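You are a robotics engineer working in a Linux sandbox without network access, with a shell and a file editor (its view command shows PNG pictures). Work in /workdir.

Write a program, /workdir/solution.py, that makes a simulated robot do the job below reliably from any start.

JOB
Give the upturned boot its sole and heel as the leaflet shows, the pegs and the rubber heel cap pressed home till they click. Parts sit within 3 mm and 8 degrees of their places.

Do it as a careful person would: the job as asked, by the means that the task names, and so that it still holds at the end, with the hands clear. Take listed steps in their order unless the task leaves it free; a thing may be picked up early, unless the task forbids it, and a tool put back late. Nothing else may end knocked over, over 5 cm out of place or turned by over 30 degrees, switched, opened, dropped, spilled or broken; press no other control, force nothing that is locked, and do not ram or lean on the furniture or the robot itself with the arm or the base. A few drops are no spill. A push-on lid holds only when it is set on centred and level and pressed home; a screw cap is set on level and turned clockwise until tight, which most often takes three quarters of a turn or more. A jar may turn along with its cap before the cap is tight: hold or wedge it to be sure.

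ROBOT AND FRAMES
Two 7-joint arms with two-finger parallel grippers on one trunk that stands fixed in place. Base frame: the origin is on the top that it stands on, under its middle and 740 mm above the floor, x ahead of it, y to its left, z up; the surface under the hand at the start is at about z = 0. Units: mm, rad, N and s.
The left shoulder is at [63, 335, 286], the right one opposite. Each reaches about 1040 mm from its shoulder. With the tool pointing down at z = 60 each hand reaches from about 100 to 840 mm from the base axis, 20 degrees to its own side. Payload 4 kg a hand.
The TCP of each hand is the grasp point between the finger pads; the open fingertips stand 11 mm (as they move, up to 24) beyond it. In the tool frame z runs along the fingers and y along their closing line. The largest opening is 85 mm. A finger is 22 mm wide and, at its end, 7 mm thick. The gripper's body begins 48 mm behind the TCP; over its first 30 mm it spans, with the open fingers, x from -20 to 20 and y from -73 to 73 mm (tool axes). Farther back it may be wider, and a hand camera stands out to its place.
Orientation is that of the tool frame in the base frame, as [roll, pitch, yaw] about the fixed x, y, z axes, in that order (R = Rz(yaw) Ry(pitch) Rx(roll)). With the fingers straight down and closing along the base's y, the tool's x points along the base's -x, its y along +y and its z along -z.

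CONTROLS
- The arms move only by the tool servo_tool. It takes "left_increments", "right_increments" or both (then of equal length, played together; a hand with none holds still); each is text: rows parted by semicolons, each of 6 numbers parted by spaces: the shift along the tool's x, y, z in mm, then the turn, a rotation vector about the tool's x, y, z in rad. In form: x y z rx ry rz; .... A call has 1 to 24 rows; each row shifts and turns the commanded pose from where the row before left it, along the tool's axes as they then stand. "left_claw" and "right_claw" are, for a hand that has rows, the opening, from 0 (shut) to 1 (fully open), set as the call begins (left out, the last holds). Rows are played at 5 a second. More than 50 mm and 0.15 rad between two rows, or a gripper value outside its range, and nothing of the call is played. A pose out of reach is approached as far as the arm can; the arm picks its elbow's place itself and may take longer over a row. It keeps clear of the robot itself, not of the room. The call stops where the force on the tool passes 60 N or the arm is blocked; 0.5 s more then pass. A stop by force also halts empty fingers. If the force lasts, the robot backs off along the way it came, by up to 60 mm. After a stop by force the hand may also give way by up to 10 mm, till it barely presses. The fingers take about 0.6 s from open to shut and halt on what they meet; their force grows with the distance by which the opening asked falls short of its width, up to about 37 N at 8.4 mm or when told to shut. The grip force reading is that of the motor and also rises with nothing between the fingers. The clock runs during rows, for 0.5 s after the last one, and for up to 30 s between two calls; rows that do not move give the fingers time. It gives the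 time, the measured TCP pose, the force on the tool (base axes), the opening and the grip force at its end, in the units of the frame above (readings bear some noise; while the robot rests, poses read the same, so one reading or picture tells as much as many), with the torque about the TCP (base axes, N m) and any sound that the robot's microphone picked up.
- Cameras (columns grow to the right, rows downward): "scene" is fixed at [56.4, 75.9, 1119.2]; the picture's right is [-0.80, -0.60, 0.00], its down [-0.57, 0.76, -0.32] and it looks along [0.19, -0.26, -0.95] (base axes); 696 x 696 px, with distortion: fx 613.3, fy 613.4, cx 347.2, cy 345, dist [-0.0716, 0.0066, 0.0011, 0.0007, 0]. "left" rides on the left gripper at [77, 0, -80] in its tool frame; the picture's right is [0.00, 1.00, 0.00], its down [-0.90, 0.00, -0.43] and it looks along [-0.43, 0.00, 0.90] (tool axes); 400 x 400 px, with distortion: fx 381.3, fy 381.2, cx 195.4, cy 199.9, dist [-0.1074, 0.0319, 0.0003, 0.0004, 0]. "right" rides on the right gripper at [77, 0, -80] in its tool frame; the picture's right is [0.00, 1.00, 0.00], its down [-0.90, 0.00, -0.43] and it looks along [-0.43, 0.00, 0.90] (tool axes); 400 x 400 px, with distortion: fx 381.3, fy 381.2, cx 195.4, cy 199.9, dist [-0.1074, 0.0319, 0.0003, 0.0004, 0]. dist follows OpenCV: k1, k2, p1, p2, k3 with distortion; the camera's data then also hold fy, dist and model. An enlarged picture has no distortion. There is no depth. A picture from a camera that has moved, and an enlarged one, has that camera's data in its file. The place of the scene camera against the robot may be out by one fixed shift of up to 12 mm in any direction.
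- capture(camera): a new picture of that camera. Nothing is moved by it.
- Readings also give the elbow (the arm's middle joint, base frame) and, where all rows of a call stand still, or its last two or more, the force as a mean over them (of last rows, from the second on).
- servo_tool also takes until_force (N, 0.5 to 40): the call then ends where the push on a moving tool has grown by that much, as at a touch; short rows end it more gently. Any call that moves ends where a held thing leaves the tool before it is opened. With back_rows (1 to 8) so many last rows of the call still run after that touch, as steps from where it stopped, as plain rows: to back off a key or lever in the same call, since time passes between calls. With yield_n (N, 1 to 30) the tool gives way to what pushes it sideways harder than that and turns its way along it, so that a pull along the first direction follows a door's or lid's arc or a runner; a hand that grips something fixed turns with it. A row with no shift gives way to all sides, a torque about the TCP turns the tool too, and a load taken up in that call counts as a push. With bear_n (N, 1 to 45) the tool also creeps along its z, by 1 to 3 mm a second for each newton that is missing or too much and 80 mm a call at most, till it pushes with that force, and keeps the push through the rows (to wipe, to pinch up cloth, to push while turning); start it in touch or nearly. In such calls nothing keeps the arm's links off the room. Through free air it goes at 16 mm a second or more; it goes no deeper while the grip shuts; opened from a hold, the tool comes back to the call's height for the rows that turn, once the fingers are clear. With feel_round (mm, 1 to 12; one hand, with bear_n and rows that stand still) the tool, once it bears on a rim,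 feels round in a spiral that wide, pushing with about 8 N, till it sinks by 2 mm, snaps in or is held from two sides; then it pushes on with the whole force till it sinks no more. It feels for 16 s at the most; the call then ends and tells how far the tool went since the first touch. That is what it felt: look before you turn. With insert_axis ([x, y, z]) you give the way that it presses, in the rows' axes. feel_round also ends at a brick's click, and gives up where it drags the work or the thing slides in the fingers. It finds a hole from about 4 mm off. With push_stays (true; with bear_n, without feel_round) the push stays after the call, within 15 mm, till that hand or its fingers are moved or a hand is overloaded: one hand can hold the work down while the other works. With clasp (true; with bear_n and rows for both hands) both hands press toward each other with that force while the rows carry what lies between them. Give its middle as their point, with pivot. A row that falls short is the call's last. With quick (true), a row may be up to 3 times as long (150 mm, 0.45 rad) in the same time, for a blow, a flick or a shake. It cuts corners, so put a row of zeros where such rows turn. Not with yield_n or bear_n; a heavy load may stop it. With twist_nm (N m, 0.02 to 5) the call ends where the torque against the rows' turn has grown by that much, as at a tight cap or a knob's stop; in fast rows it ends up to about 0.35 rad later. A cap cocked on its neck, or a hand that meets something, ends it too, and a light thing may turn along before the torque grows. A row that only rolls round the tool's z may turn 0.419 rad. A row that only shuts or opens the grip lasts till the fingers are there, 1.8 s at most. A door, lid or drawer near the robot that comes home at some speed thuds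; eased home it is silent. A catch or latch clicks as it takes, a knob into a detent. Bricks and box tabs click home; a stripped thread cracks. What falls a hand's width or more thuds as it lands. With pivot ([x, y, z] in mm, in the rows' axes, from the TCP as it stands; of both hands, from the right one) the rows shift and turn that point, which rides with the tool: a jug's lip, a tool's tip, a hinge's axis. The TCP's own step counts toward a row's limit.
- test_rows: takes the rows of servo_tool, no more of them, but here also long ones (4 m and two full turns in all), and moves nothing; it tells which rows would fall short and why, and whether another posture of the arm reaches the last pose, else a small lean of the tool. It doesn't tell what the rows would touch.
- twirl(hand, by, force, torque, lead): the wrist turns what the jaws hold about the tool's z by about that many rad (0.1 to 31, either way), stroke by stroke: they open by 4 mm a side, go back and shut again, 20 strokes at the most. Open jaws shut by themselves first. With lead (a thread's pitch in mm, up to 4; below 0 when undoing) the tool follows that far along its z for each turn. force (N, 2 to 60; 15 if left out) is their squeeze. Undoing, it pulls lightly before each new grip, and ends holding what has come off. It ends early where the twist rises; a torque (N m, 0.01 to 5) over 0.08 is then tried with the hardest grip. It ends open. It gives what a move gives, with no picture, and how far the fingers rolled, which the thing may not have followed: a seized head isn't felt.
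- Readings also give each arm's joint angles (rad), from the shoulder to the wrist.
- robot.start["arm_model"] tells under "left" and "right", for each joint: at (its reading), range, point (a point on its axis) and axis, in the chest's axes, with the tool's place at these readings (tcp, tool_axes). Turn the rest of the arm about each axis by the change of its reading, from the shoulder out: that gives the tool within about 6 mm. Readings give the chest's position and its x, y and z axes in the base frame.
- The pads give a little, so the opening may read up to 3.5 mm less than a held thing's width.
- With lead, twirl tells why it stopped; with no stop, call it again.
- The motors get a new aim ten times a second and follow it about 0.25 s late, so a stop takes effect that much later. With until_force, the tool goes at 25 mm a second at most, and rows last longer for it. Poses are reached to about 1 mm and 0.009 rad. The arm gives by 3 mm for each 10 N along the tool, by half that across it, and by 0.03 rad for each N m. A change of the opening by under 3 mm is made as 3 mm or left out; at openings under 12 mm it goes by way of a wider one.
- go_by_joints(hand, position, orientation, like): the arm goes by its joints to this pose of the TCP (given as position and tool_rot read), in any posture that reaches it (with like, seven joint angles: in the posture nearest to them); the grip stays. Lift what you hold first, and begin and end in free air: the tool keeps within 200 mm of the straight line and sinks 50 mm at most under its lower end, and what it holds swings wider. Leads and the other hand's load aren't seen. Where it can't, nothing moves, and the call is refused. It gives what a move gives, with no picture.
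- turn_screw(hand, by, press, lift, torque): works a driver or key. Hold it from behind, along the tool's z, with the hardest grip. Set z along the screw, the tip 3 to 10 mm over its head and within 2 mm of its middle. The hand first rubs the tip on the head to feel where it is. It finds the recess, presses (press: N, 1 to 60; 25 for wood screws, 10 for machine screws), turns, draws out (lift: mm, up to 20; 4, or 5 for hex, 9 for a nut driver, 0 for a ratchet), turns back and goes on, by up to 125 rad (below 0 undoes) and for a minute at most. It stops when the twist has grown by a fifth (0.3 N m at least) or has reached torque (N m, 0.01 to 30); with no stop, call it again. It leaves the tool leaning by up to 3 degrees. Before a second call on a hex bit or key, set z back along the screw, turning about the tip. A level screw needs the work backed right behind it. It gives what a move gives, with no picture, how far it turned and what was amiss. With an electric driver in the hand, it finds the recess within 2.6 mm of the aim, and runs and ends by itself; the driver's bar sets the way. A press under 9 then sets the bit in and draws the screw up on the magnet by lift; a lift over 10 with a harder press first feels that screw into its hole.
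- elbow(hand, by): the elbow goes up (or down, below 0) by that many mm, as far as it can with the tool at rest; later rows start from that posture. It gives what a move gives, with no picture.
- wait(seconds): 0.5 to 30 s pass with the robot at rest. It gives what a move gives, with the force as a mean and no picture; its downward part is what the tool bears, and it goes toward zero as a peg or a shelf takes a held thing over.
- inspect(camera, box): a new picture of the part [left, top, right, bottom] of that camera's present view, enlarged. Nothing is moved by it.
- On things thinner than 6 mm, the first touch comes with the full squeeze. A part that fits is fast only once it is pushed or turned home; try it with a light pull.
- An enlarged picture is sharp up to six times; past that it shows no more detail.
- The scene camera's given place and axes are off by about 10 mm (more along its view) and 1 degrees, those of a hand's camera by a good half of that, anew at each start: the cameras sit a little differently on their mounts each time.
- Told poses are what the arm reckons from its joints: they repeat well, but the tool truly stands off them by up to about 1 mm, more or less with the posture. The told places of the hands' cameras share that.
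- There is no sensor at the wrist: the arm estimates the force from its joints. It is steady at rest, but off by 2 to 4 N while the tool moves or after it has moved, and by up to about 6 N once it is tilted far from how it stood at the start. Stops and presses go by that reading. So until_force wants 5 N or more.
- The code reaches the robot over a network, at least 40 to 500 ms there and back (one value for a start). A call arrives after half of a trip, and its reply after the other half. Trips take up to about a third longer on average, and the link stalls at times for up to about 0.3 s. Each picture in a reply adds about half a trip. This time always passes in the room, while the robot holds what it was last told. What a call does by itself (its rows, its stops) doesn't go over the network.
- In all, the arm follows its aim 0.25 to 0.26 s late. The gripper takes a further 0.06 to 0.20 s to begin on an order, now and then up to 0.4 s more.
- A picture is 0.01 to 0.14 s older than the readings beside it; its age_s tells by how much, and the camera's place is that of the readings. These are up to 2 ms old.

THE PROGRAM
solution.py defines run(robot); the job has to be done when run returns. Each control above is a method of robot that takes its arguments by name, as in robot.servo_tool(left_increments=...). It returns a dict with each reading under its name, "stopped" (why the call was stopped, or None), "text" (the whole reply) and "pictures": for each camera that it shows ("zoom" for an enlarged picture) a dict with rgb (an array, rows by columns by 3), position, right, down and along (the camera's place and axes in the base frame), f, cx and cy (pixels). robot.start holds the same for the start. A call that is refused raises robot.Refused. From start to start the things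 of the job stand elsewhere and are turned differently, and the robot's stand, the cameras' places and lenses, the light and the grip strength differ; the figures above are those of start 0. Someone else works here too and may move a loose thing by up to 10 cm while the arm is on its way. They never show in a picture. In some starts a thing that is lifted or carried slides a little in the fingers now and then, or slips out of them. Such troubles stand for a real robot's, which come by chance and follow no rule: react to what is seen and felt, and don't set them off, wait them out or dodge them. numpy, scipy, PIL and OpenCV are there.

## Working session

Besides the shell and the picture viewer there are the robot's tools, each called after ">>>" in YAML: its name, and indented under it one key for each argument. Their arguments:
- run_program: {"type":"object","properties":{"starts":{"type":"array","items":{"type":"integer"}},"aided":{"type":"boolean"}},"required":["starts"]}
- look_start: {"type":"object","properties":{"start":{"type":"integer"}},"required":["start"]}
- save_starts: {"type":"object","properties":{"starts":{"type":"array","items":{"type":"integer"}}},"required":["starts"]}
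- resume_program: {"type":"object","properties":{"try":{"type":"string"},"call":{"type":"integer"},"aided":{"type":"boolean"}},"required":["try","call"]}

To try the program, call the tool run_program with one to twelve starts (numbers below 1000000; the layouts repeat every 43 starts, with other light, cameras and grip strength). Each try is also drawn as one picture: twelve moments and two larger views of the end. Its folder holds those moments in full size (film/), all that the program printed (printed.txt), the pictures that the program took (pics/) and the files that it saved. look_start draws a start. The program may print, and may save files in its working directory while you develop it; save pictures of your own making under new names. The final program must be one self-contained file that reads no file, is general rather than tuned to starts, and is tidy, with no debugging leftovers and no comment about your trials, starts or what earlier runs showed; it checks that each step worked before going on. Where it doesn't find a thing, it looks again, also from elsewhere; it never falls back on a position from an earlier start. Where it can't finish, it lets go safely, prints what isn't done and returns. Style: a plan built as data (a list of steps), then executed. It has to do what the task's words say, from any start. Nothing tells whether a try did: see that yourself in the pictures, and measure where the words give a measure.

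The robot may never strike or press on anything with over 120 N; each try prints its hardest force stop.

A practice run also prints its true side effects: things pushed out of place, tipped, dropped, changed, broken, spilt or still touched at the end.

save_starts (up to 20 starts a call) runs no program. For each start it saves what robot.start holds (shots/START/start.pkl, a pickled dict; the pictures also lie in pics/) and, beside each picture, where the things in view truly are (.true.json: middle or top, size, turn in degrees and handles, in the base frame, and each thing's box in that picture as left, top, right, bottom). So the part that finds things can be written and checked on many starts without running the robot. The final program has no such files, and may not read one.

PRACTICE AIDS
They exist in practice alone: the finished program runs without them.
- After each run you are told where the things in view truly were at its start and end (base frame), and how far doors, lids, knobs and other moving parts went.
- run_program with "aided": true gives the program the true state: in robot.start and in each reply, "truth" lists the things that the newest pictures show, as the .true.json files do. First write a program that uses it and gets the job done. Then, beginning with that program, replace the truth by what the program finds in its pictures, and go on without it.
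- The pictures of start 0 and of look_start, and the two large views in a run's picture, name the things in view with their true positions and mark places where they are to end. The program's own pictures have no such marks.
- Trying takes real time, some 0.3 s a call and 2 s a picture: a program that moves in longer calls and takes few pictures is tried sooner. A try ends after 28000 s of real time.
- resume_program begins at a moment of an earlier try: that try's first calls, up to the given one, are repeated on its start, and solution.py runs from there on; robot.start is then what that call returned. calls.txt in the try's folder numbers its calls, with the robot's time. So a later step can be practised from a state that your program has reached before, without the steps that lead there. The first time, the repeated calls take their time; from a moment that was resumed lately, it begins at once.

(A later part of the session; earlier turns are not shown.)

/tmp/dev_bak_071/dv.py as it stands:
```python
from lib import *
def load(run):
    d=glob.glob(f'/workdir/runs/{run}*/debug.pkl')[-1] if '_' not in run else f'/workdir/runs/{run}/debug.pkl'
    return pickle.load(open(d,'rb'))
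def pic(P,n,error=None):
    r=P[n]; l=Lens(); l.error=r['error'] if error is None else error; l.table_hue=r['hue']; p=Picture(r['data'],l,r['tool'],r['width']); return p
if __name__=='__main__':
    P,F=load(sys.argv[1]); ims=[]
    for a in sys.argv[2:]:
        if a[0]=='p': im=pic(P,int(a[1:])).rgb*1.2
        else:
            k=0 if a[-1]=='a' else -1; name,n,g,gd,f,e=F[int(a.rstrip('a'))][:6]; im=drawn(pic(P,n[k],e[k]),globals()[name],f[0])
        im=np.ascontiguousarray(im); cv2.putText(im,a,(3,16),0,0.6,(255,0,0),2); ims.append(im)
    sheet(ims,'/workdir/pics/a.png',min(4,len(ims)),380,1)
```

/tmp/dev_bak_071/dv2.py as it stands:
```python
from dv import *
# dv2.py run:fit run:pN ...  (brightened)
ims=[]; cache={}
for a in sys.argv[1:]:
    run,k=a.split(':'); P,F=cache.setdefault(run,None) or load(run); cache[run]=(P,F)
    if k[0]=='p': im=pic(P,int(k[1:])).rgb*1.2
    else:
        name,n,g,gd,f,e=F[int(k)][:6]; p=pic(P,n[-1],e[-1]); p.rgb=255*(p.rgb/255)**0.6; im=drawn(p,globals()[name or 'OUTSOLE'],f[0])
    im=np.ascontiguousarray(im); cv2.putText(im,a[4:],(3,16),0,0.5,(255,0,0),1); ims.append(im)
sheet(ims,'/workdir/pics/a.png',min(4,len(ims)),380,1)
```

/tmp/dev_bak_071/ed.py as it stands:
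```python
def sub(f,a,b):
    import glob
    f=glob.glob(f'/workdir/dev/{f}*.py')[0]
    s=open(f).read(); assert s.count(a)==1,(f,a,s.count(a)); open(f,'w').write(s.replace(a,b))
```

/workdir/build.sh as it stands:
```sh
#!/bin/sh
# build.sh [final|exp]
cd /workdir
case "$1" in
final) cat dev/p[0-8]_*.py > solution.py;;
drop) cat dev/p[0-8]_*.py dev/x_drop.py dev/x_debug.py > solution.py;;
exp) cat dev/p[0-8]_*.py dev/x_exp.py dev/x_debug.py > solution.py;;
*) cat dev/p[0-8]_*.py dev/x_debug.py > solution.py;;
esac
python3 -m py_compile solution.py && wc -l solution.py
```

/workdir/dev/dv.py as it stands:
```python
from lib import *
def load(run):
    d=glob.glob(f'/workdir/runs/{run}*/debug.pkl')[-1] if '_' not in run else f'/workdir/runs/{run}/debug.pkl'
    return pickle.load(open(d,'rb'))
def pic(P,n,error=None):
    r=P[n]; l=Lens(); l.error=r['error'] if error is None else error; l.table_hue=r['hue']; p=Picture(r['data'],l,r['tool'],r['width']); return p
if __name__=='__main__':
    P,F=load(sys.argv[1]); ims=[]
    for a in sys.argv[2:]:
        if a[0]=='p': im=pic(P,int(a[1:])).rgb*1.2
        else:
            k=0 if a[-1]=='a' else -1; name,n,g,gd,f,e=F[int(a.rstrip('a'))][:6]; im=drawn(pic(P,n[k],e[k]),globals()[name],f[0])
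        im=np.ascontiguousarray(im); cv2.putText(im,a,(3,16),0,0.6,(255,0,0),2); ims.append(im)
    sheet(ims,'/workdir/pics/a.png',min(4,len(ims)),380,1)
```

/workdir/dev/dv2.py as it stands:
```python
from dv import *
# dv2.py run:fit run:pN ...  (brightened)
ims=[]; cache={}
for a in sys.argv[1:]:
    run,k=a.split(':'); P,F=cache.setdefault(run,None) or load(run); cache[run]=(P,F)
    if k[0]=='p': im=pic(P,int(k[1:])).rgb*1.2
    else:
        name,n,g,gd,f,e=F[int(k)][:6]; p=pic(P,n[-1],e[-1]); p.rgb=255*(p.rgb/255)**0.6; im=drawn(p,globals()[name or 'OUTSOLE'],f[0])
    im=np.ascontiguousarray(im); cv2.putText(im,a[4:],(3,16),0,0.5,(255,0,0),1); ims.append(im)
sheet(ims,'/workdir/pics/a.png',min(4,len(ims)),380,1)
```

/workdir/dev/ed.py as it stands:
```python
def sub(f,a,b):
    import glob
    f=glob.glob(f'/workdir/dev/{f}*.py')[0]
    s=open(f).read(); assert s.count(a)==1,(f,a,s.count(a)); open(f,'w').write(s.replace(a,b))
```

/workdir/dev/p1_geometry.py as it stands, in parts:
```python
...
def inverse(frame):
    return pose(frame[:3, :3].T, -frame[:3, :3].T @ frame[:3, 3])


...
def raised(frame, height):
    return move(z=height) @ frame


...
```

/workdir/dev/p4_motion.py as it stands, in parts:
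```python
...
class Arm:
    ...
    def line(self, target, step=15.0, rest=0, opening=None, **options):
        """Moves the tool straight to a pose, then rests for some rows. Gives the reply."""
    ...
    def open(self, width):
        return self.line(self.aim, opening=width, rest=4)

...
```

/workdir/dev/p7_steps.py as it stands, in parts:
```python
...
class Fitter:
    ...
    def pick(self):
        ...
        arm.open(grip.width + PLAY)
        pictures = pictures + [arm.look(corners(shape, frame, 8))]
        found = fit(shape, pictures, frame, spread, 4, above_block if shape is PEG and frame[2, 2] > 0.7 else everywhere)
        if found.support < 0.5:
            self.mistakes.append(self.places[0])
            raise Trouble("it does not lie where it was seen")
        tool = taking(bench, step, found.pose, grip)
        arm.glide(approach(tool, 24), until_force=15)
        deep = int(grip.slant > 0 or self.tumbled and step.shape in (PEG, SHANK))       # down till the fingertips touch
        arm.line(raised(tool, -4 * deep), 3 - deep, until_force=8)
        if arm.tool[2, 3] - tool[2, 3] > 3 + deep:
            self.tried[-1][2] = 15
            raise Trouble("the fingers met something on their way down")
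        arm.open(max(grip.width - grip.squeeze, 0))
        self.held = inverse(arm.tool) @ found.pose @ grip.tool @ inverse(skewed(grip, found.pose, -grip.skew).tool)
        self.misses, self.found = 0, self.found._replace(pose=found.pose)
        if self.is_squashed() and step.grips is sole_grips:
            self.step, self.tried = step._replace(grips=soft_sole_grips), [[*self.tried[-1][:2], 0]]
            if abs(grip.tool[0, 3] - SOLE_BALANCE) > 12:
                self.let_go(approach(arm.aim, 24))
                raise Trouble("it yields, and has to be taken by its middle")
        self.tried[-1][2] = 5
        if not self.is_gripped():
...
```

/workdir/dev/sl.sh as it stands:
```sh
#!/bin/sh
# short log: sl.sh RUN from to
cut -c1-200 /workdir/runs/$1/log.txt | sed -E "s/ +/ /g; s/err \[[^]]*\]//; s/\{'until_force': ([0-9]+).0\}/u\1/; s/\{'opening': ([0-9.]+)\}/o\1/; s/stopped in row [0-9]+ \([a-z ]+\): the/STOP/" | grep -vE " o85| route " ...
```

```bash
cd /workdir; dev/sl.sh 081_start136 1 130
```

```text
STEP steel shank call 8
 l reach t287 #10 [173.1 -43.3 116.4]  w0.0/32 F[-1. -0. -1.] 
 fit0 SHANK p[8] (176.92 -7.62 8.27 | 0.01 -0.17 87.07) sup 0.92 moved [-0.6 -0.38 -0.23 0.01 -0.17 3.07]
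 fit1 SHANK p[9] (177.92 -9.77 13.82 | -1.22 -3.45 86.55) sup 0.89 moved [-2.16 -1.07 5.55 -1.25 -3.28 -0.55]
 l reach t296 #16 [224.5 -18.1 102.4]  w84.7/0 F[ 1. -1. 1.] 
 fit2 SHANK p[9, 10] (177.27 -8.47 11.66 | 11.63 -7.97 85.45) sup 0.45 moved [ 1. 0.45 -2.26 12.74 -4.61 -0.68]
 fit3 SHANK p[9, 10] (176.31 -4.29 6.30 | 7.76 -12.15 84.63) sup 1.00 moved [ 0.13 0.51 -1.38 8.71 -8.8 -1.41]
 grip left (-17.00 -2.93 25.97 | 177.43 30.84 -171.65) pitch -32 cost 10.0 side 1 cpu 0.7
 l reach t301 #18 [188.3 -57.5 68. ]  w84.7/0 F[-1. -0. -1.] 
 l line t303 #19 [188.3 -57.5 68. ]  w20.6/0 F[0. 0. 0.] o21.0 
 fit4 SHANK p[9, 10, 11] (176.36 -4.34 6.46 | 7.82 -12.23 84.62) sup 0.91 moved [-0.02 -0.03 0.17 0.06 -0.08 -0. ]
 l line t305 #21 [184.8 -43.2 49.2]  w20.6/0 F[ 1. 1. -1.] u15 
 l line t310 #22 [180.7 -26.8 23.6]  w20.6/0 F[ 1. -0. 1.] u8 STOP force on the tool changed by as much as w
 l line t312 #23 [181.2 -28.8 26.7]  w11.9/42 F[ 0. -1. 1.] o0.0 
 l line t313 #24 [181.2 -28.8 36.7]  w11.9/42 F[-0. 2. -2.] 
 l line t315 #25 [196.2 -54.8 49.7]  w11.9/42 F[-1. -0. -0.] u15 
 l line t316 #26 [196.2 -54.8 71.7]  w11.9/42 F[ 1. -0. -1.] 
 fit5 SHANK p[12] (191.06 -29.91 51.00 | 8.13 -14.15 94.39) sup 0.83 moved [ 0.3 -1.17 0.24 0.25 -1.89 0.07]
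 l reach t323 #29 [122.4 43. 198.4]  w0.0/33 F[0. 1. 1.] stopped (left hand): the held thing left the tool; the commanded pos
>>> shank: the left arm was stopped on its way: stopped (left hand): the held thing left the tool; the commanded pose is now 
 l reach t329 #31 [277.2 144.7 134.7]  w0.0/34 F[-0. -0. 2.] 
 l reach t335 #34 [126.7 60.6 279.4]  w84.7/0 F[ 0. -0. 1.] 
 fit6 SHANK p[14] (100.49 16.81 159.45 | -0.01 0.00 130.99) sup 0.74 moved [-0.17 -0.64 5.87 -0.01 0. -1.01]
 fit7 SHANK p[14] (100.24 16.95 161.31 | -3.99 -0.52 135.03) sup 0.83 moved [ 0.08 -0.45 7.72 -3.97 -0.62 3.01]
 fit8 SHANK p[14] (100.41 17.13 159.31 | -6.34 7.46 131.66) sup 0.80 moved [-1.39 -0.64 5.54 -6.26 -9.7 -0.87]
  ... fit11 SHANK p[14] (100.70 17.41 160.15 | -15.44 1.57 132.11) sup 0.91 moved [ 0.17 -2.69 5.98 1.74 1.48 0.55]
 l reach t341 #36 [279.2 -58.6 142.6]  w84.7/0 F[ 0. -0. 1.] 
 l reach t351 #39 [203.2 -22.9 141.3]  w84.7/0 F[-1. -0. 0.] 
 l reach t358 #43 [116.5 -76.7 125.3]  w84.7/0 F[0. 1. 2.] 
 l reach t361 #45 [ 63.1 -97. 125.4]  w84.7/0 F[0. 0. 0.] 
 r reach t371 #49 [422.6 -44.5 275.3]  w85.0/0 F[3. 2. 2.] 
 l reach t383 #54 [166.8 401.5 280.1]  w84.7/0 F[-1. -2. 1.] 
 l reach t390 #57 [255.4 211.7 141.3]  w84.7/0 F[0. 0. 0.] 
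 fit12 SHANK p[21] (229.87 209.07 -8.92 | -0.02 -0.10 16.95) sup 0.46 moved [ -4.7 5.89 -25.92 -0.03 -0.1 -7.05]
 fit13 SHANK p[21] (234.59 207.36 7.79 | -38.03 -6.01 15.25) sup 0.92 moved [ -1.05 3.34 -9.54 -38.38 -2.87 -10.42]
 fit14 SHANK p[22] (232.21 208.97 1.58 | -31.10 -1.08 16.67) sup 1.00 moved [-2.43 5.21 -3.38 7.01 3.25 3.96]
 l reach t400 #60 [249.7 197.8 100.9]  w84.7/0 F[ 1. -0. 1.] 
 fit15 SHANK p[22, 23] (232.44 209.15 1.60 | -31.32 -0.63 16.85) sup 1.00 moved [-0.29 1.25 -1.08 -0.21 0.29 0.39]
>>> steel shank: drag_out
 l reach t414 #62 [389.2 140. 660. ]  w84.7/0 F[1. 0. 1.] 
 r line t416 #63 [422.6 -44.5 275.3]  w0.0/34 F[2. 2. 2.] o0.0 
 r reach t420 #64 [232.2 209.9 72.3]  w0.0/34 F[1. 1. 0.] 
 r line t422 #65 [232.2 209.9 42.3]  w0.0/34 F[2. 0. 0.] u15 
 r line t424 #66 [232.2 209.9 15.3]  w0.0/32 F[ 1. -1. 2.] u8 STOP force on the tool changed by as mu
 r line t427 #67 [254.7 170.9 27.1]  w0.0/34 F[1. 2. 5.] u18 
 r line t429 #68 [254.7 170.9 72.1]  w0.0/34 F[1. 0. 1.] 
>>> shank: no hand could take it where it lay
 r reach t431 #69 [257.6 149. 125.6]  w0.0/33 F[2. 1. 1.] 
 fit16 SHANK p[24] (247.26 189.44 -1.94 | 0.00 -0.01 13.36) sup 1.00 moved [-0.45 0. -3.32 0. -0.01 1.36]
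 fit17 SHANK p[25] (247.25 189.53 -1.41 | 0.01 0.07 13.31) sup 1.00 moved [ 0.01 0.09 0.52 0.01 0.08 -0.05]
 r reach t441 #73 [282.8 165.6 90.6]  w84.7/0 F[1. 1. 1.] 
 fit18 SHANK p[25, 26] (247.20 189.83 -0.22 | 1.57 0.08 13.33) sup 1.00 moved [-0.03 0.28 -0.75 1.56 0.01 0.01]
 grip right (0.05 0.00 25.18 | 180.00 -10.00 0.00) pitch 10 cost 0.0 side 1 cpu 0.2
 r reach t444 #75 [240.2 186.2 70.6]  w84.7/0 F[ 1. -0. 1.] 
 r line t446 #76 [240.2 186.2 70.6]  w21.3/0 F[ 2. -0. 1.] o21.0 
 fit19 SHANK p[25, 26, 27] (247.16 189.68 -0.84 | 1.60 0.06 13.33) sup 1.00 moved [-0.07 -0.16 -0.61 0.03 -0.02 0.01]
 r line t449 #78 [243.5 187.4 50. ]  w21.3/0 F[2. 0. 1.] u15 
 r line t452 #79 [247.4 189. 22.3]  w21.3/0 F[2. 0. 2.] u8 STOP force on the tool changed by as much as was
>>> shank: the fingers met something on their way down
 r line t454 #80 [246.3 188.5 65.3]  w21.3/0 F[3. 2. 0.] u15 
 r reach t456 #81 [233.1 172.8 124.3]  w21.3/0 F[ 2. -1. 0.] 
 fit20 SHANK p[28] (247.69 188.99 -1.56 | 0.00 -0.02 13.38) sup 1.00 moved [-0.55 -0.09 -1.33 0. -0.02 1.38]
 fit21 SHANK p[29] (247.67 189.11 -1.08 | 0.06 -0.07 13.30) sup 1.00 moved [ 0. 0.12 0.48 0.05 -0.06 -0.08]
 r reach t466 #85 [247.4 178.8 99.9]  w85.0/0 F[ 2. 1. -1.] 
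 fit22 SHANK p[29, 30] (247.81 189.81 0.23 | 2.92 -0.30 13.26) sup 1.00 moved [ 0.19 0.49 -0.31 2.86 -0.23 -0.04]
 grip right (-13.95 0.00 25.18 | 180.00 -10.00 0.00) pitch 10 cost 3.0 side 1 cpu 0.3
 r reach t471 #87 [227.1 181.3 70.7]  w85.0/0 F[ 1. 1. -0.] 
 r line t474 #88 [227.1 181.3 70.7]  w20.6/0 F[1. 1. 0.] o21.0 
 fit23 SHANK p[29, 30, 31] (247.61 189.72 -0.37 | 2.52 -0.25 13.28) sup 1.00 moved [-0.22 -0.06 -0.59 -0.4 0.05 0.02]
 r line t476 #90 [230.3 183.4 50. ]  w20.6/0 F[2. 0. 1.] u15 
 r line t479 #91 [234.2 185.4 22.4]  w20.6/0 F[0. 2. 3.] u8 STOP force on the tool changed by as much as was
>>> shank: the fingers met something on their way down
 r line t482 #92 [233. 184.8 65.9]  w20.6/0 F[2. 0. 0.] u15 
 r reach t484 #93 [233.2 172.4 124.5]  w20.6/0 F[2. 2. 1.] 
 fit24 SHANK p[32] (247.64 189.23 -1.55 | 0.01 -0.01 13.33) sup 1.00 moved [-0.36 0.17 -1.78 0.01 -0.01 1.33]
 fit25 SHANK p[33] (247.65 189.36 -0.98 | 0.07 -0.07 13.29) sup 1.00 moved [ 0.04 0.12 0.57 0.06 -0.06 -0.04]
 r reach t493 #97 [246.9 179.3 99.8]  w85.0/0 F[ 0. -0. 0.] 
 fit26 SHANK p[33, 34] (247.99 189.81 -0.05 | 2.67 -0.32 13.25) sup 1.00 moved [ 0.32 0.22 -0.58 2.6 -0.26 -0.04]
 grip right (0.05 -0.00 25.18 | 180.00 10.00 180.00) pitch -10 cost 0.0 side 1 cpu 0.7
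 r reach t508 #99 [240.8 184.8 70.7]  w85.0/0 F[ 2. 1. -1.] 
 r line t510 #100 [240.8 184.8 70.7]  w21.7/0 F[ 0. 0. -0.] o21.0 
 fit27 SHANK p[33, 34, 35] (248.00 189.67 0.00 | 1.70 -0.08 13.34) sup 1.00 moved [-0.02 -0.11 0.06 -0.97 0.25 0.08]
 r line t512 #102 [244.3 187.3 50. ]  w21.7/0 F[ 1. -0. 1.] u15 
 r line t516 #103 [248.2 188.9 22.4]  w21.7/0 F[1. 0. 1.] u8 STOP force on the tool changed by as much as wa
>>> shank: the fingers met something on their way down
 r line t518 #104 [247. 188.5 65.5]  w21.7/0 F[ 1. 1. -1.] u15 
 r reach t521 #105 [264.7 176. 124.5]  w21.7/0 F[ 1. 0. -1.] 
 fit28 SHANK p[36] (247.64 189.42 -1.77 | 0.01 0.00 13.37) sup 1.00 moved [ 0.29 0.22 -1.72 0.01 0. 1.37]
 fit29 SHANK p[37] (247.48 189.51 -1.36 | 0.06 -0.02 13.37) sup 1.00 moved [-0.13 0.13 0.41 0.05 -0.02 0.01]
 r reach t532 #109 [257.8 189.4 100. ]  w85.0/0 F[ 1. -2. 0.] 
 fit30 SHANK p[37, 38] (247.08 189.57 -0.94 | 0.67 -1.23 13.43) sup 1.00 moved [-0.32 -0.01 -1.45 0.61 -1.21 0.06]
>>> steel shank: drag_out
 r line t536 #111 [257.8 189.4 100. ]  w0.0/34 F[ 1. -0. 0.] o0.0 
 r reach t542 #112 [247.1 189.5 70. ]  w0.0/34 F[ 2. 1. -0.] 
 r line t544 #113 [247.1 189.5 40. ]  w0.0/34 F[ 2. 1. -0.] u15 
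 r line t547 #114 [247.1 189.5 13. ]  w0.0/34 F[2. 0. 2.] u8 STOP force on the tool changed by as much
 r line t550 #115 [269.6 150.6 24.2]  w0.0/34 F[2. 3. 8.] u18 
 r line t551 #116 [269.6 150.6 69.2]  w0.0/34 F[ 2. 1. -1.] 
>>> shank: no hand could take it where it lay
 r line t553 #117 [269.6 150.6 104.2]  w0.0/34 F[-0. 1. -1.] u15 
 r reach t556 #118 [272.5 128.2 123.3]  w0.0/34 F[ 2. 1. -0.] 
 fit31 SHANK p[39] (246.97 189.91 -1.60 | -0.00 -0.01 13.22) sup 1.00 moved [-0.39 0.01 -0.66 -0. -0.01 1.22]
 fit32 SHANK p[40] (246.96 189.86 -1.07 | 0.01 0.10 13.29) sup 1.00 moved [-0.02 -0.05 0.53 0.01 0.11 0.08]
 r reach t562 #122 [250.1 199.5 99.9]  w84.7/0 F[ 1. -1. -1.] 
 fit33 SHANK p[40, 41] (247.69 189.37 -0.21 | 0.21 -0.09 13.27) sup 1.00 moved [ 0.47 -0.47 -0.75 0.2 -0.19 -0.03]
 grip right (-0.00 -0.00 23.65 | 180.00 0.00 180.00) pitch 0 cost 0.0 side 1 cpu 0.1
 r reach t569 #124 [247.6 189.1 69.7]  w84.7/0 F[ 2. -1. 0.] 
 r line t571 #125 [247.6 189.1 69.7]  w21.3/0 F[ 2. -0. 0.] o21.0 
 fit34 SHANK p[40, 41, 42] (247.95 189.79 0.44 | 0.67 0.01 13.33) sup 1.00 moved [0.35 0.34 0.66 0.46 0.09 0.06]
 r line t574 #127 [248.1 189.2 48.7]  w21.3/0 F[ 2. -0. -0.] u15 
 r line t577 #128 [248. 189.5 20.7]  w21.3/0 F[-0. 0. 1.] u8 STOP force on the tool changed by as much as
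 r line t580 #129 [248. 189.5 24.5]  w0.0/32 F[ 0. -1. 5.] o0.0 
 r line t582 #130 [248. 189.5 24.5]  w20.6/0 F[ 1. -1. -0.] o21.0 
 r line t583 #131 [248.1 189.2 48.5]  w20.6/0 F[ 0. -0. -2.] 
>>> shank: the fingers did not close on it
 r line t585 #132 [248.1 189.2 83.5]  w20.6/0 F[2. 1. 0.] u15 
 r reach t587 #133 [269.1 186.1 123.9]  w20.6/0 F[-0. 0. -1.] 
 fit35 SHANK p[43] (248.82 186.29 -1.95 | 0.01 -0.01 13.20) sup 1.00 moved [ 0.11 -0.11 -1.74 0.01 -0.01 1.2 ]
 fit36 SHANK p[44] (248.75 186.36 -1.34 | 0.08 -0.10 13.19) sup 1.00 moved [-0.06 0.08 0.61 0.07 -0.09 -0.01]
 r reach t599 #137 [258.2 191.4 100.1]  w84.7/0 F[ 1. -1. 1.] 
 fit37 SHANK p[44, 45] (248.26 186.34 -0.55 | 0.82 -0.22 13.18) sup 1.00 moved [-0.33 -0.02 -1.09 0.74 -0.12 -0. ]
 grip right (-14.05 -0.00 25.18 | 180.00 -10.00 180.00) pitch 10 cost 3.0 side 1 cpu 0.1
 r reach t608 #139 [242.1 183.9 70.6]  w84.7/0 F[ 1. -1. -1.] 
 r line t610 #140 [242.1 183.9 70.6]  w21.7/0 F[ 1. -1. -1.] o21.0 
 fit38 SHANK p[44, 45, 46] (249.06 186.61 -0.14 | 2.05 -0.08 13.17) sup 1.00 moved [ 0.84 0.05 0.4 1.23 0.14 -0.02]
 r line t613 #142 [239.8 182.6 50. ]  w21.7/0 F[0. 0. 2.] u15 
 r line t616 #143 [235.5 182.5 22.4]  w21.7/1 F[ 1. -2. 8.] u8 
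 r line t618 #144 [235.5 182.5 22.4]  w8.4/42 F[ 1. -2. 6.] o0.0 
 r line t620 #145 [235.5 182.5 67.4]  w8.4/42 F[ 2. -0. -0.] 
 fit39 SHANK p[47] (248.50 186.30 41.04 | 1.77 0.33 13.20) sup 0.92 moved [ 0.7 0.04 0. -0.05 0.13 0.06]
```

```bash
cd /workdir; grep -nE "#(79|91|103|114|128|129|143|144) " runs/081_start136/log.txt | cut -c1-330; cd dev; python3 dv2.py 081_start136:19 081_start136:34 081_start136:38 081_start136:39
```

```text
64:  r line t452 #79 [247.4 189.   22.3] err [ 1.57 -0.08 -8.02 -0.02  0.09 -0.18] w21.3/0 F[2. 0. 2.] {'until_force': 8.0} stopped in row 14 (right hand): the force on the tool changed by as much as was asked; the commanded pose now lies on the row's line, as far along as  
78:  r line t479 #91 [234.2 185.4  22.4] err [-0.05 -0.12 -8.6  -0.32  0.07  0.11] w20.6/0 F[0. 2. 3.] {'until_force': 8.0} stopped in row 14 (right hand): the force on the tool changed by as much as was asked; the commanded pose now lies on the row's line, as far along as  
92:  r line t516 #103 [248.2 188.9  22.4] err [-1.29  0.34 -8.24 -0.21  0.11 -0.05] w21.7/0 F[1. 0. 1.] {'until_force': 8.0} stopped in row 14 (right hand): the force on the tool changed by as much as was asked; the commanded pose now lies on the row's line, as far along as  
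105:  r line t547 #114 [247.1 189.5  13. ] err [  0.42   0.18 -15.24   0.21  -0.11   0.19] w0.0/34 F[2. 0. 2.] {'until_force': 8.0} stopped in row 10 (right hand): the force on the tool changed by as much as was asked; the commanded pose now lies on the row's line, as far along as  
121:  r line t577 #128 [248.  189.5  20.7] err [ 0.56 -0.05 -3.79  0.07 -0.01 -0.06] w21.3/0 F[-0.  0.  1.] {'until_force': 8.0} stopped in row 14 (right hand): the force on the tool changed by as much as was asked; the commanded pose now lies on the row's line, as far along as  
122:  r line t580 #129 [248.  189.5  24.5] err [-0.79  0.9  -3.29 -0.11 -0.24  0.05] w0.0/32 F[ 0. -1.  5.] {'opening': 0.0}  
138:  r line t616 #143 [235.5 182.5  22.4] err [ 0.57  0.61 -3.67  0.24 -0.12  0.2 ] w21.7/1 F[ 1. -2.  8.] {'until_force': 8.0}  
139:  r line t618 #144 [235.5 182.5  22.4] err [ 0.06  0.49 -4.17  0.07 -0.4   0.19] w8.4/42 F[ 1. -2.  6.] {'opening': 0.0}  
```

View /workdir/pics/a.png

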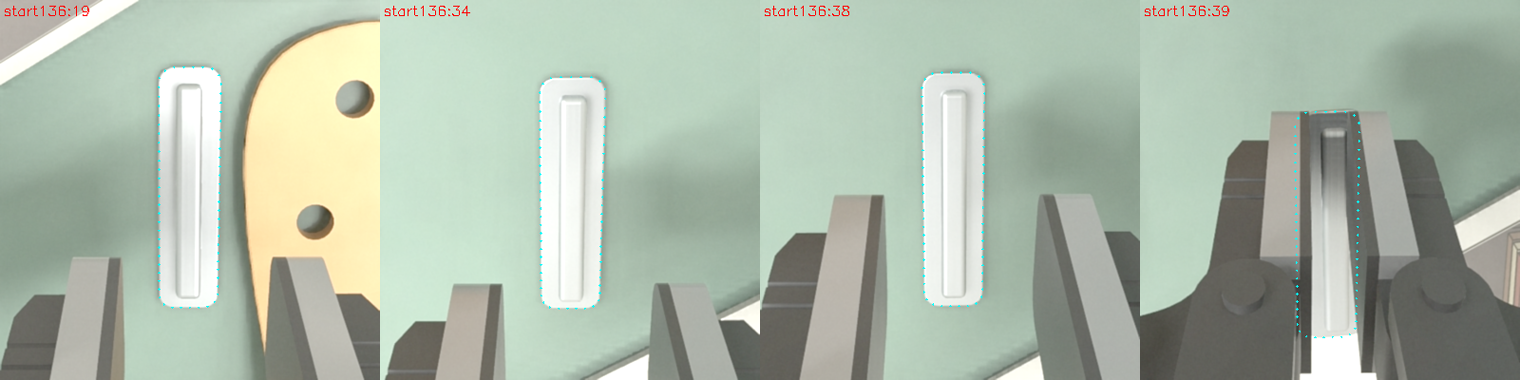

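```bash
cd /workdir; dev/sl.sh 082_start130 1 75
```

```text
STEP rubber outsole call 13
 l reach t380 #14 [427.2 428.4 660. ]  w85.1/0 F[2. 1. 0.] 
 r reach t382 #15 [160. 58.2 208.4]  w85.1/0 F[ 1. -1. -0.] 
 fit0 OUTSOLE p[13] (238.23 93.01 9.43 | -2.28 5.17 -168.81) sup 0.95 moved [ 0.1 -0.69 1.61 -2.24 5.18 -0.7 ]
 fit1 OUTSOLE p[14] (238.21 92.91 10.18 | -0.78 5.40 -168.81) sup 0.98 moved [ 0.02 -0.22 0.45 1.49 0.23 0.01]
 grip right (112.02 0.46 25.73 | 179.08 -0.22 170.05) pitch 0 cost 11.0 side 1 cpu 1.4
 l reach t387 #18 [328.8 598.7 660. ]  w85.1/0 F[ 2. -2. -0.] 
 r reach t391 #19 [122.4 69.3 70. ]  w85.1/0 F[ 1. -0. 1.] 
 r line t392 #20 [122.4 69.3 70. ]  w73.9/0 F[ 1. -0. 1.] o73.8 
 fit2 OUTSOLE p[14, 15] (237.88 93.05 11.07 | 1.02 5.60 -168.75) sup 0.97 moved [ 0.26 -0.48 0.64 1.79 0.2 0.06]
 r line t394 #22 [123.6 71.2 49.6]  w73.9/0 F[ 1. -1. -0.] u15 
 r line t396 #23 [126.1 70.8 25.7]  w73.9/0 F[ 0. -1. 1.] u8 
 r line t398 #24 [126.1 70.8 25.7]  w44.8/5 F[ 1. -2. 1.] o44.8 STOP held thing left the tool; the commanded pose
 r line t400 #25 [125.8 71.1 27. ]  w74.5/0 F[ 0. -1. 1.] o73.8 
 r line t401 #26 [123.3 71.3 50.9]  w74.5/0 F[ 0. -0. 1.] 
>>> rubber outsole: it yields, and has to be taken by its middle
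 r line t403 #27 [123.3 71.3 85.9]  w74.5/0 F[-1. 0. 1.] u15 
 l reach t406 #28 [427.2 428.4 660. ]  w85.1/0 F[ 0. -0. 0.] 
 r reach t409 #29 [152.8 56.6 210.2]  w74.5/0 F[-1. -1. -1.] 
 fit3 OUTSOLE p[16] (240.56 81.01 9.28 | -2.63 4.96 -175.04) sup 0.97 moved [-0.33 0.66 -0.32 -2.58 4.98 -0.92]
 fit4 OUTSOLE p[17] (240.42 80.94 10.03 | -0.76 5.32 -174.98) sup 0.97 moved [ 0.15 -0.25 0.28 1.86 0.36 0.06]
 grip right (67.48 -1.00 23.69 | 180.00 0.23 0.00) pitch -10 cost 1.1 side 1 cpu 0.6
 l reach t415 #33 [328.8 598.7 660. ]  w85.1/0 F[ 2. -2. 0.] 
 r reach t422 #34 [167. 74.6 72.2]  w85.1/0 F[-2. -1. 0.] 
 r line t424 #35 [167. 74.6 72.2]  w67.3/0 F[-2. -1. 0.] o67.4 
 fit5 OUTSOLE p[17, 18] (240.23 81.44 12.03 | 0.24 6.09 -174.92) sup 0.95 moved [ 0.11 -0.63 0.94 1. 0.77 0.07]
 r line t426 #37 [168.2 76.2 52.3]  w67.3/0 F[-0. -0. 1.] u15 
 r line t428 #38 [170.8 76.4 28.4]  w67.3/0 F[-1. -1. 0.] u8 
 r line t430 #39 [170.8 76.4 28.4]  w40.1/5 F[ 0. -1. 2.] o38.4 
 r line t431 #40 [170.8 76.4 38.4]  w40.1/4 F[-1. 0. -2.] 
 r line t433 #41 [140.8 76.4 51.4]  w40.1/5 F[ 1. 0. -1.] u15 
 r line t434 #42 [140.8 76.4 73.4]  w40.1/5 F[-1. -0. 0.] 
 fit6 None p[19] (210.05 82.75 56.41 | 0.05 6.04 -174.38) sup 1.00 moved [-0.53 -0.67 -0.28 -0.18 -0.06 0.49]
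 r reach t453 #47 [266.5 108. 213.8]  w40.1/5 F[ 1. -0. 2.] 
 fit7 None p[20] (266.33 175.77 189.37 | 0.06 0.00 -89.68) sup 0.99 moved [-0.19 0.08 -0.28 -0.13 0.14 0.01]
 r line t455 #49 [266.8 108.2 197.8]  w40.1/5 F[ 1. -1. -0.] u8 
 r line t456 #50 [266.8 108.2 194.6]  w40.1/5 F[ 2. -0. 0.] u8 
 r line t461 #52 [266.8 108.2 173.9]  w85.1/0 F[-0. 1. 0.] u8 
 r line t463 #53 [266.8 108.2 173.9]  w56.4/0 F[-0. 1. 1.] o56.4 
 r line t465 #54 [266.8 108.2 173.9]  w67.3/0 F[-0. 1. 0.] o67.4 
 r line t466 #55 [266.8 108.2 218.9]  w67.3/0 F[-2. 0. 0.] 
 fit8 OUTSOLE p[21] (267.01 175.53 145.54 | 0.56 -3.22 -89.83) sup 0.62 moved [-0.46 -0.24 3.14 0.56 -3.22 -0.04]
>>> rubber outsole: attempt returned False
 r reach t470 #57 [248. 103.7 354.8]  w67.3/0 F[-0. 0. -1.] 
 fit9 OUTSOLE p[22] (268.34 173.78 170.43 | 3.43 8.31 -90.27) sup 0.92 moved [ 3.58 -0.81 12. 3.44 8.3 -0.52]
 fit10 OUTSOLE p[23] (268.21 174.06 169.64 | 0.86 7.64 -90.31) sup 0.91 moved [-0.3 0.34 0.06 -2.56 -0.66 -0.01]
 r reach t474 #61 [285.6 81.8 256.5]  w85.1/0 F[-2. 0. 0.] 
 fit11 OUTSOLE p[24] (266.63 175.33 146.15 | -0.86 -1.37 -89.29) sup 0.39 moved [ 0.19 0.4 1.18 -0.85 -1.37 0.48]
 grip right (14.00 0.02 19.64 | 180.00 0.00 180.00) pitch 0 cost 0.0 side 1 cpu 0.1
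 r reach t481 #63 [267.1 151.6 231.8]  w85.1/0 F[-2. -1. 0.] 
 r line t483 #64 [267.1 151.6 231.8]  w59.3/0 F[-2. -0. 0.] o59.0 
 fit12 OUTSOLE p[23, 25] (268.40 173.73 170.71 | 0.94 8.22 -90.35) sup 0.91 moved [ 0.29 0.12 0.31 0.09 0.57 -0.05]
 r line t485 #66 [267.6 153.6 211.9]  w59.3/0 F[-2. -1. -0.] u15 
 r line t487 #67 [268. 157.1 188.2]  w59.3/0 F[ 0. -1. 0.] u8 
 r line t490 #68 [268. 157.1 188.2]  w29.3/20 F[-1. 0. 0.] o30.0 
 r line t491 #69 [268. 157.1 188.2]  w59.7/0 F[-1. 0. 0.] o59.0 
 r line t492 #70 [267.6 153.6 211.9]  w59.7/0 F[-2. 1. -2.] 
>>> rubber outsole: it yields, and has to be taken by its middle
 r reach t495 #71 [261.3 74.2 366.8]  w59.7/0 F[-1. -1. 0.] 
 fit13 OUTSOLE p[26] (268.85 173.43 169.96 | 1.23 8.11 -91.06) sup 0.86 moved [ 1.33 -1.2 -0.33 1.31 8.1 -1.15]
 fit14 OUTSOLE p[26] (273.84 17.28 171.40 | -24.01 5.57 91.15) sup 0.48 moved [ 2.75 2.17 3.36 -24.05 5.24 2.3 ]
 fit15 OUTSOLE p[26] (268.82 173.48 169.69 | 1.19 8.00 -91.05) sup 0.86 moved [ 1.09 -1.2 -0.8 1.08 25.17 -1.32]
  ... fit25 OUTSOLE p[27] (268.90 173.36 170.77 | 3.45 8.30 -91.01) sup 0.89 moved [-0. -0.31 0.57 2.21 0.19 0.04]
 r reach t500 #75 [282.8 113.7 256.3]  w85.1/0 F[ 0. -0. 1.] 
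 fit26 OUTSOLE p[28] (267.04 175.53 146.34 | -0.13 -0.12 -89.90) sup 0.34 moved [ 0.27 -0.16 -0.34 -0.13 -0.12 -0.12]
 grip right (78.81 -0.53 23.38 | 180.00 9.77 180.00) pitch 0 cost 0.0 side 1 cpu 0.2
 r reach t503 #77 [262.9 93.3 227.4]  w85.1/0 F[-0. 0. -1.] 
 r line t505 #78 [262.9 93.3 227.4]  w70.5/0 F[-0. 0. -1.] o70.0 
 fit27 OUTSOLE p[27, 29] (268.42 173.46 170.60 | 0.77 8.34 -91.05) sup 0.89 moved [-0.06 -0.02 -0.25 -2.68 0.04 -0.04]
 r line t507 #80 [265.8 92.7 206.3]  w70.5/0 F[-1. 1. 1.] u15 
 r line t509 #81 [266.1 92.1 182.3]  w70.5/0 F[ 0. -1. 2.] u8 
 r line t511 #82 [266.1 92.1 182.3]  w40.9/6 F[ 0. -1. 3.] o41.0 
 r line t514 #83 [266.4 97.3 194.7]  w40.9/6 F[-0. -1. -1.] u7 
 r line t515 #84 [266.4 97.3 239.7]  w40.9/6 F[-1. 1. -1.] 
 fit28 None p[30] (264.06 175.82 214.37 | 0.56 0.05 -88.72) sup 0.86 moved [-0.1 -0.86 -1.16 0.49 0.16 1.05]
```

```bash
cd /workdir/runs; n=0; for d in 0[5-7]*_start*; do if grep -q "STEP brown" $d/log.txt 2>/dev/null && grep -q "STEP peg 1" $d/log.txt; then n=$((n+1)); c=$(grep -c "rubber outsole: attempt returned False" $d/log.txt); [ $c -gt 0 ] && echo $d $c; fi; done; echo total $n
```

```text
059_start16 1
060_start35 1
070_start42 1
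total 30
```

```bash
cd /workdir/dev; cat > /tmp/e1.py <<'EOF'
from ed import *
sub('p7', """        arm.open(max(grip.width - grip.squeeze, 0))
        self.held = inverse(arm.tool) @ found.pose""", """        if deep:
            arm.line(raised(tool, min(arm.tool[2, 3] - tool[2, 3], 1) - 4), 2)
        arm.open(max(grip.width - grip.squeeze, 0))
        self.held = inverse(arm.tool) @ found.pose""")
EOF
PYTHONPATH=.:$PYTHONPATH python3 /tmp/e1.py; cd ..; ./build.sh
```

```text
2054 solution.py
```

```bash
cd /workdir/dev; cat > /tmp/e1.py <<'EOF'
from ed import *
sub('p7', """        if deep:
            arm.line(raised(tool, min(arm.tool[2, 3] - tool[2, 3], 1) - 4), 2)
""", """        if deep and touched:
            arm.line(raised(arm.aim, -3.5), 2)
""")
sub('p7', """        arm.line(raised(tool, -4 * deep), 3 - deep, until_force=8)
""", """        touched = arm.line(raised(tool, -4 * deep), 3 - deep, until_force=8)["stopped"]
""")
sub('p7', "# down till the fingertips touch", "# down till the fingertips press")
EOF
PYTHONPATH=.:$PYTHONPATH python3 /tmp/e1.py; cd ..; ./build.sh
```

```text
2054 solution.py
```

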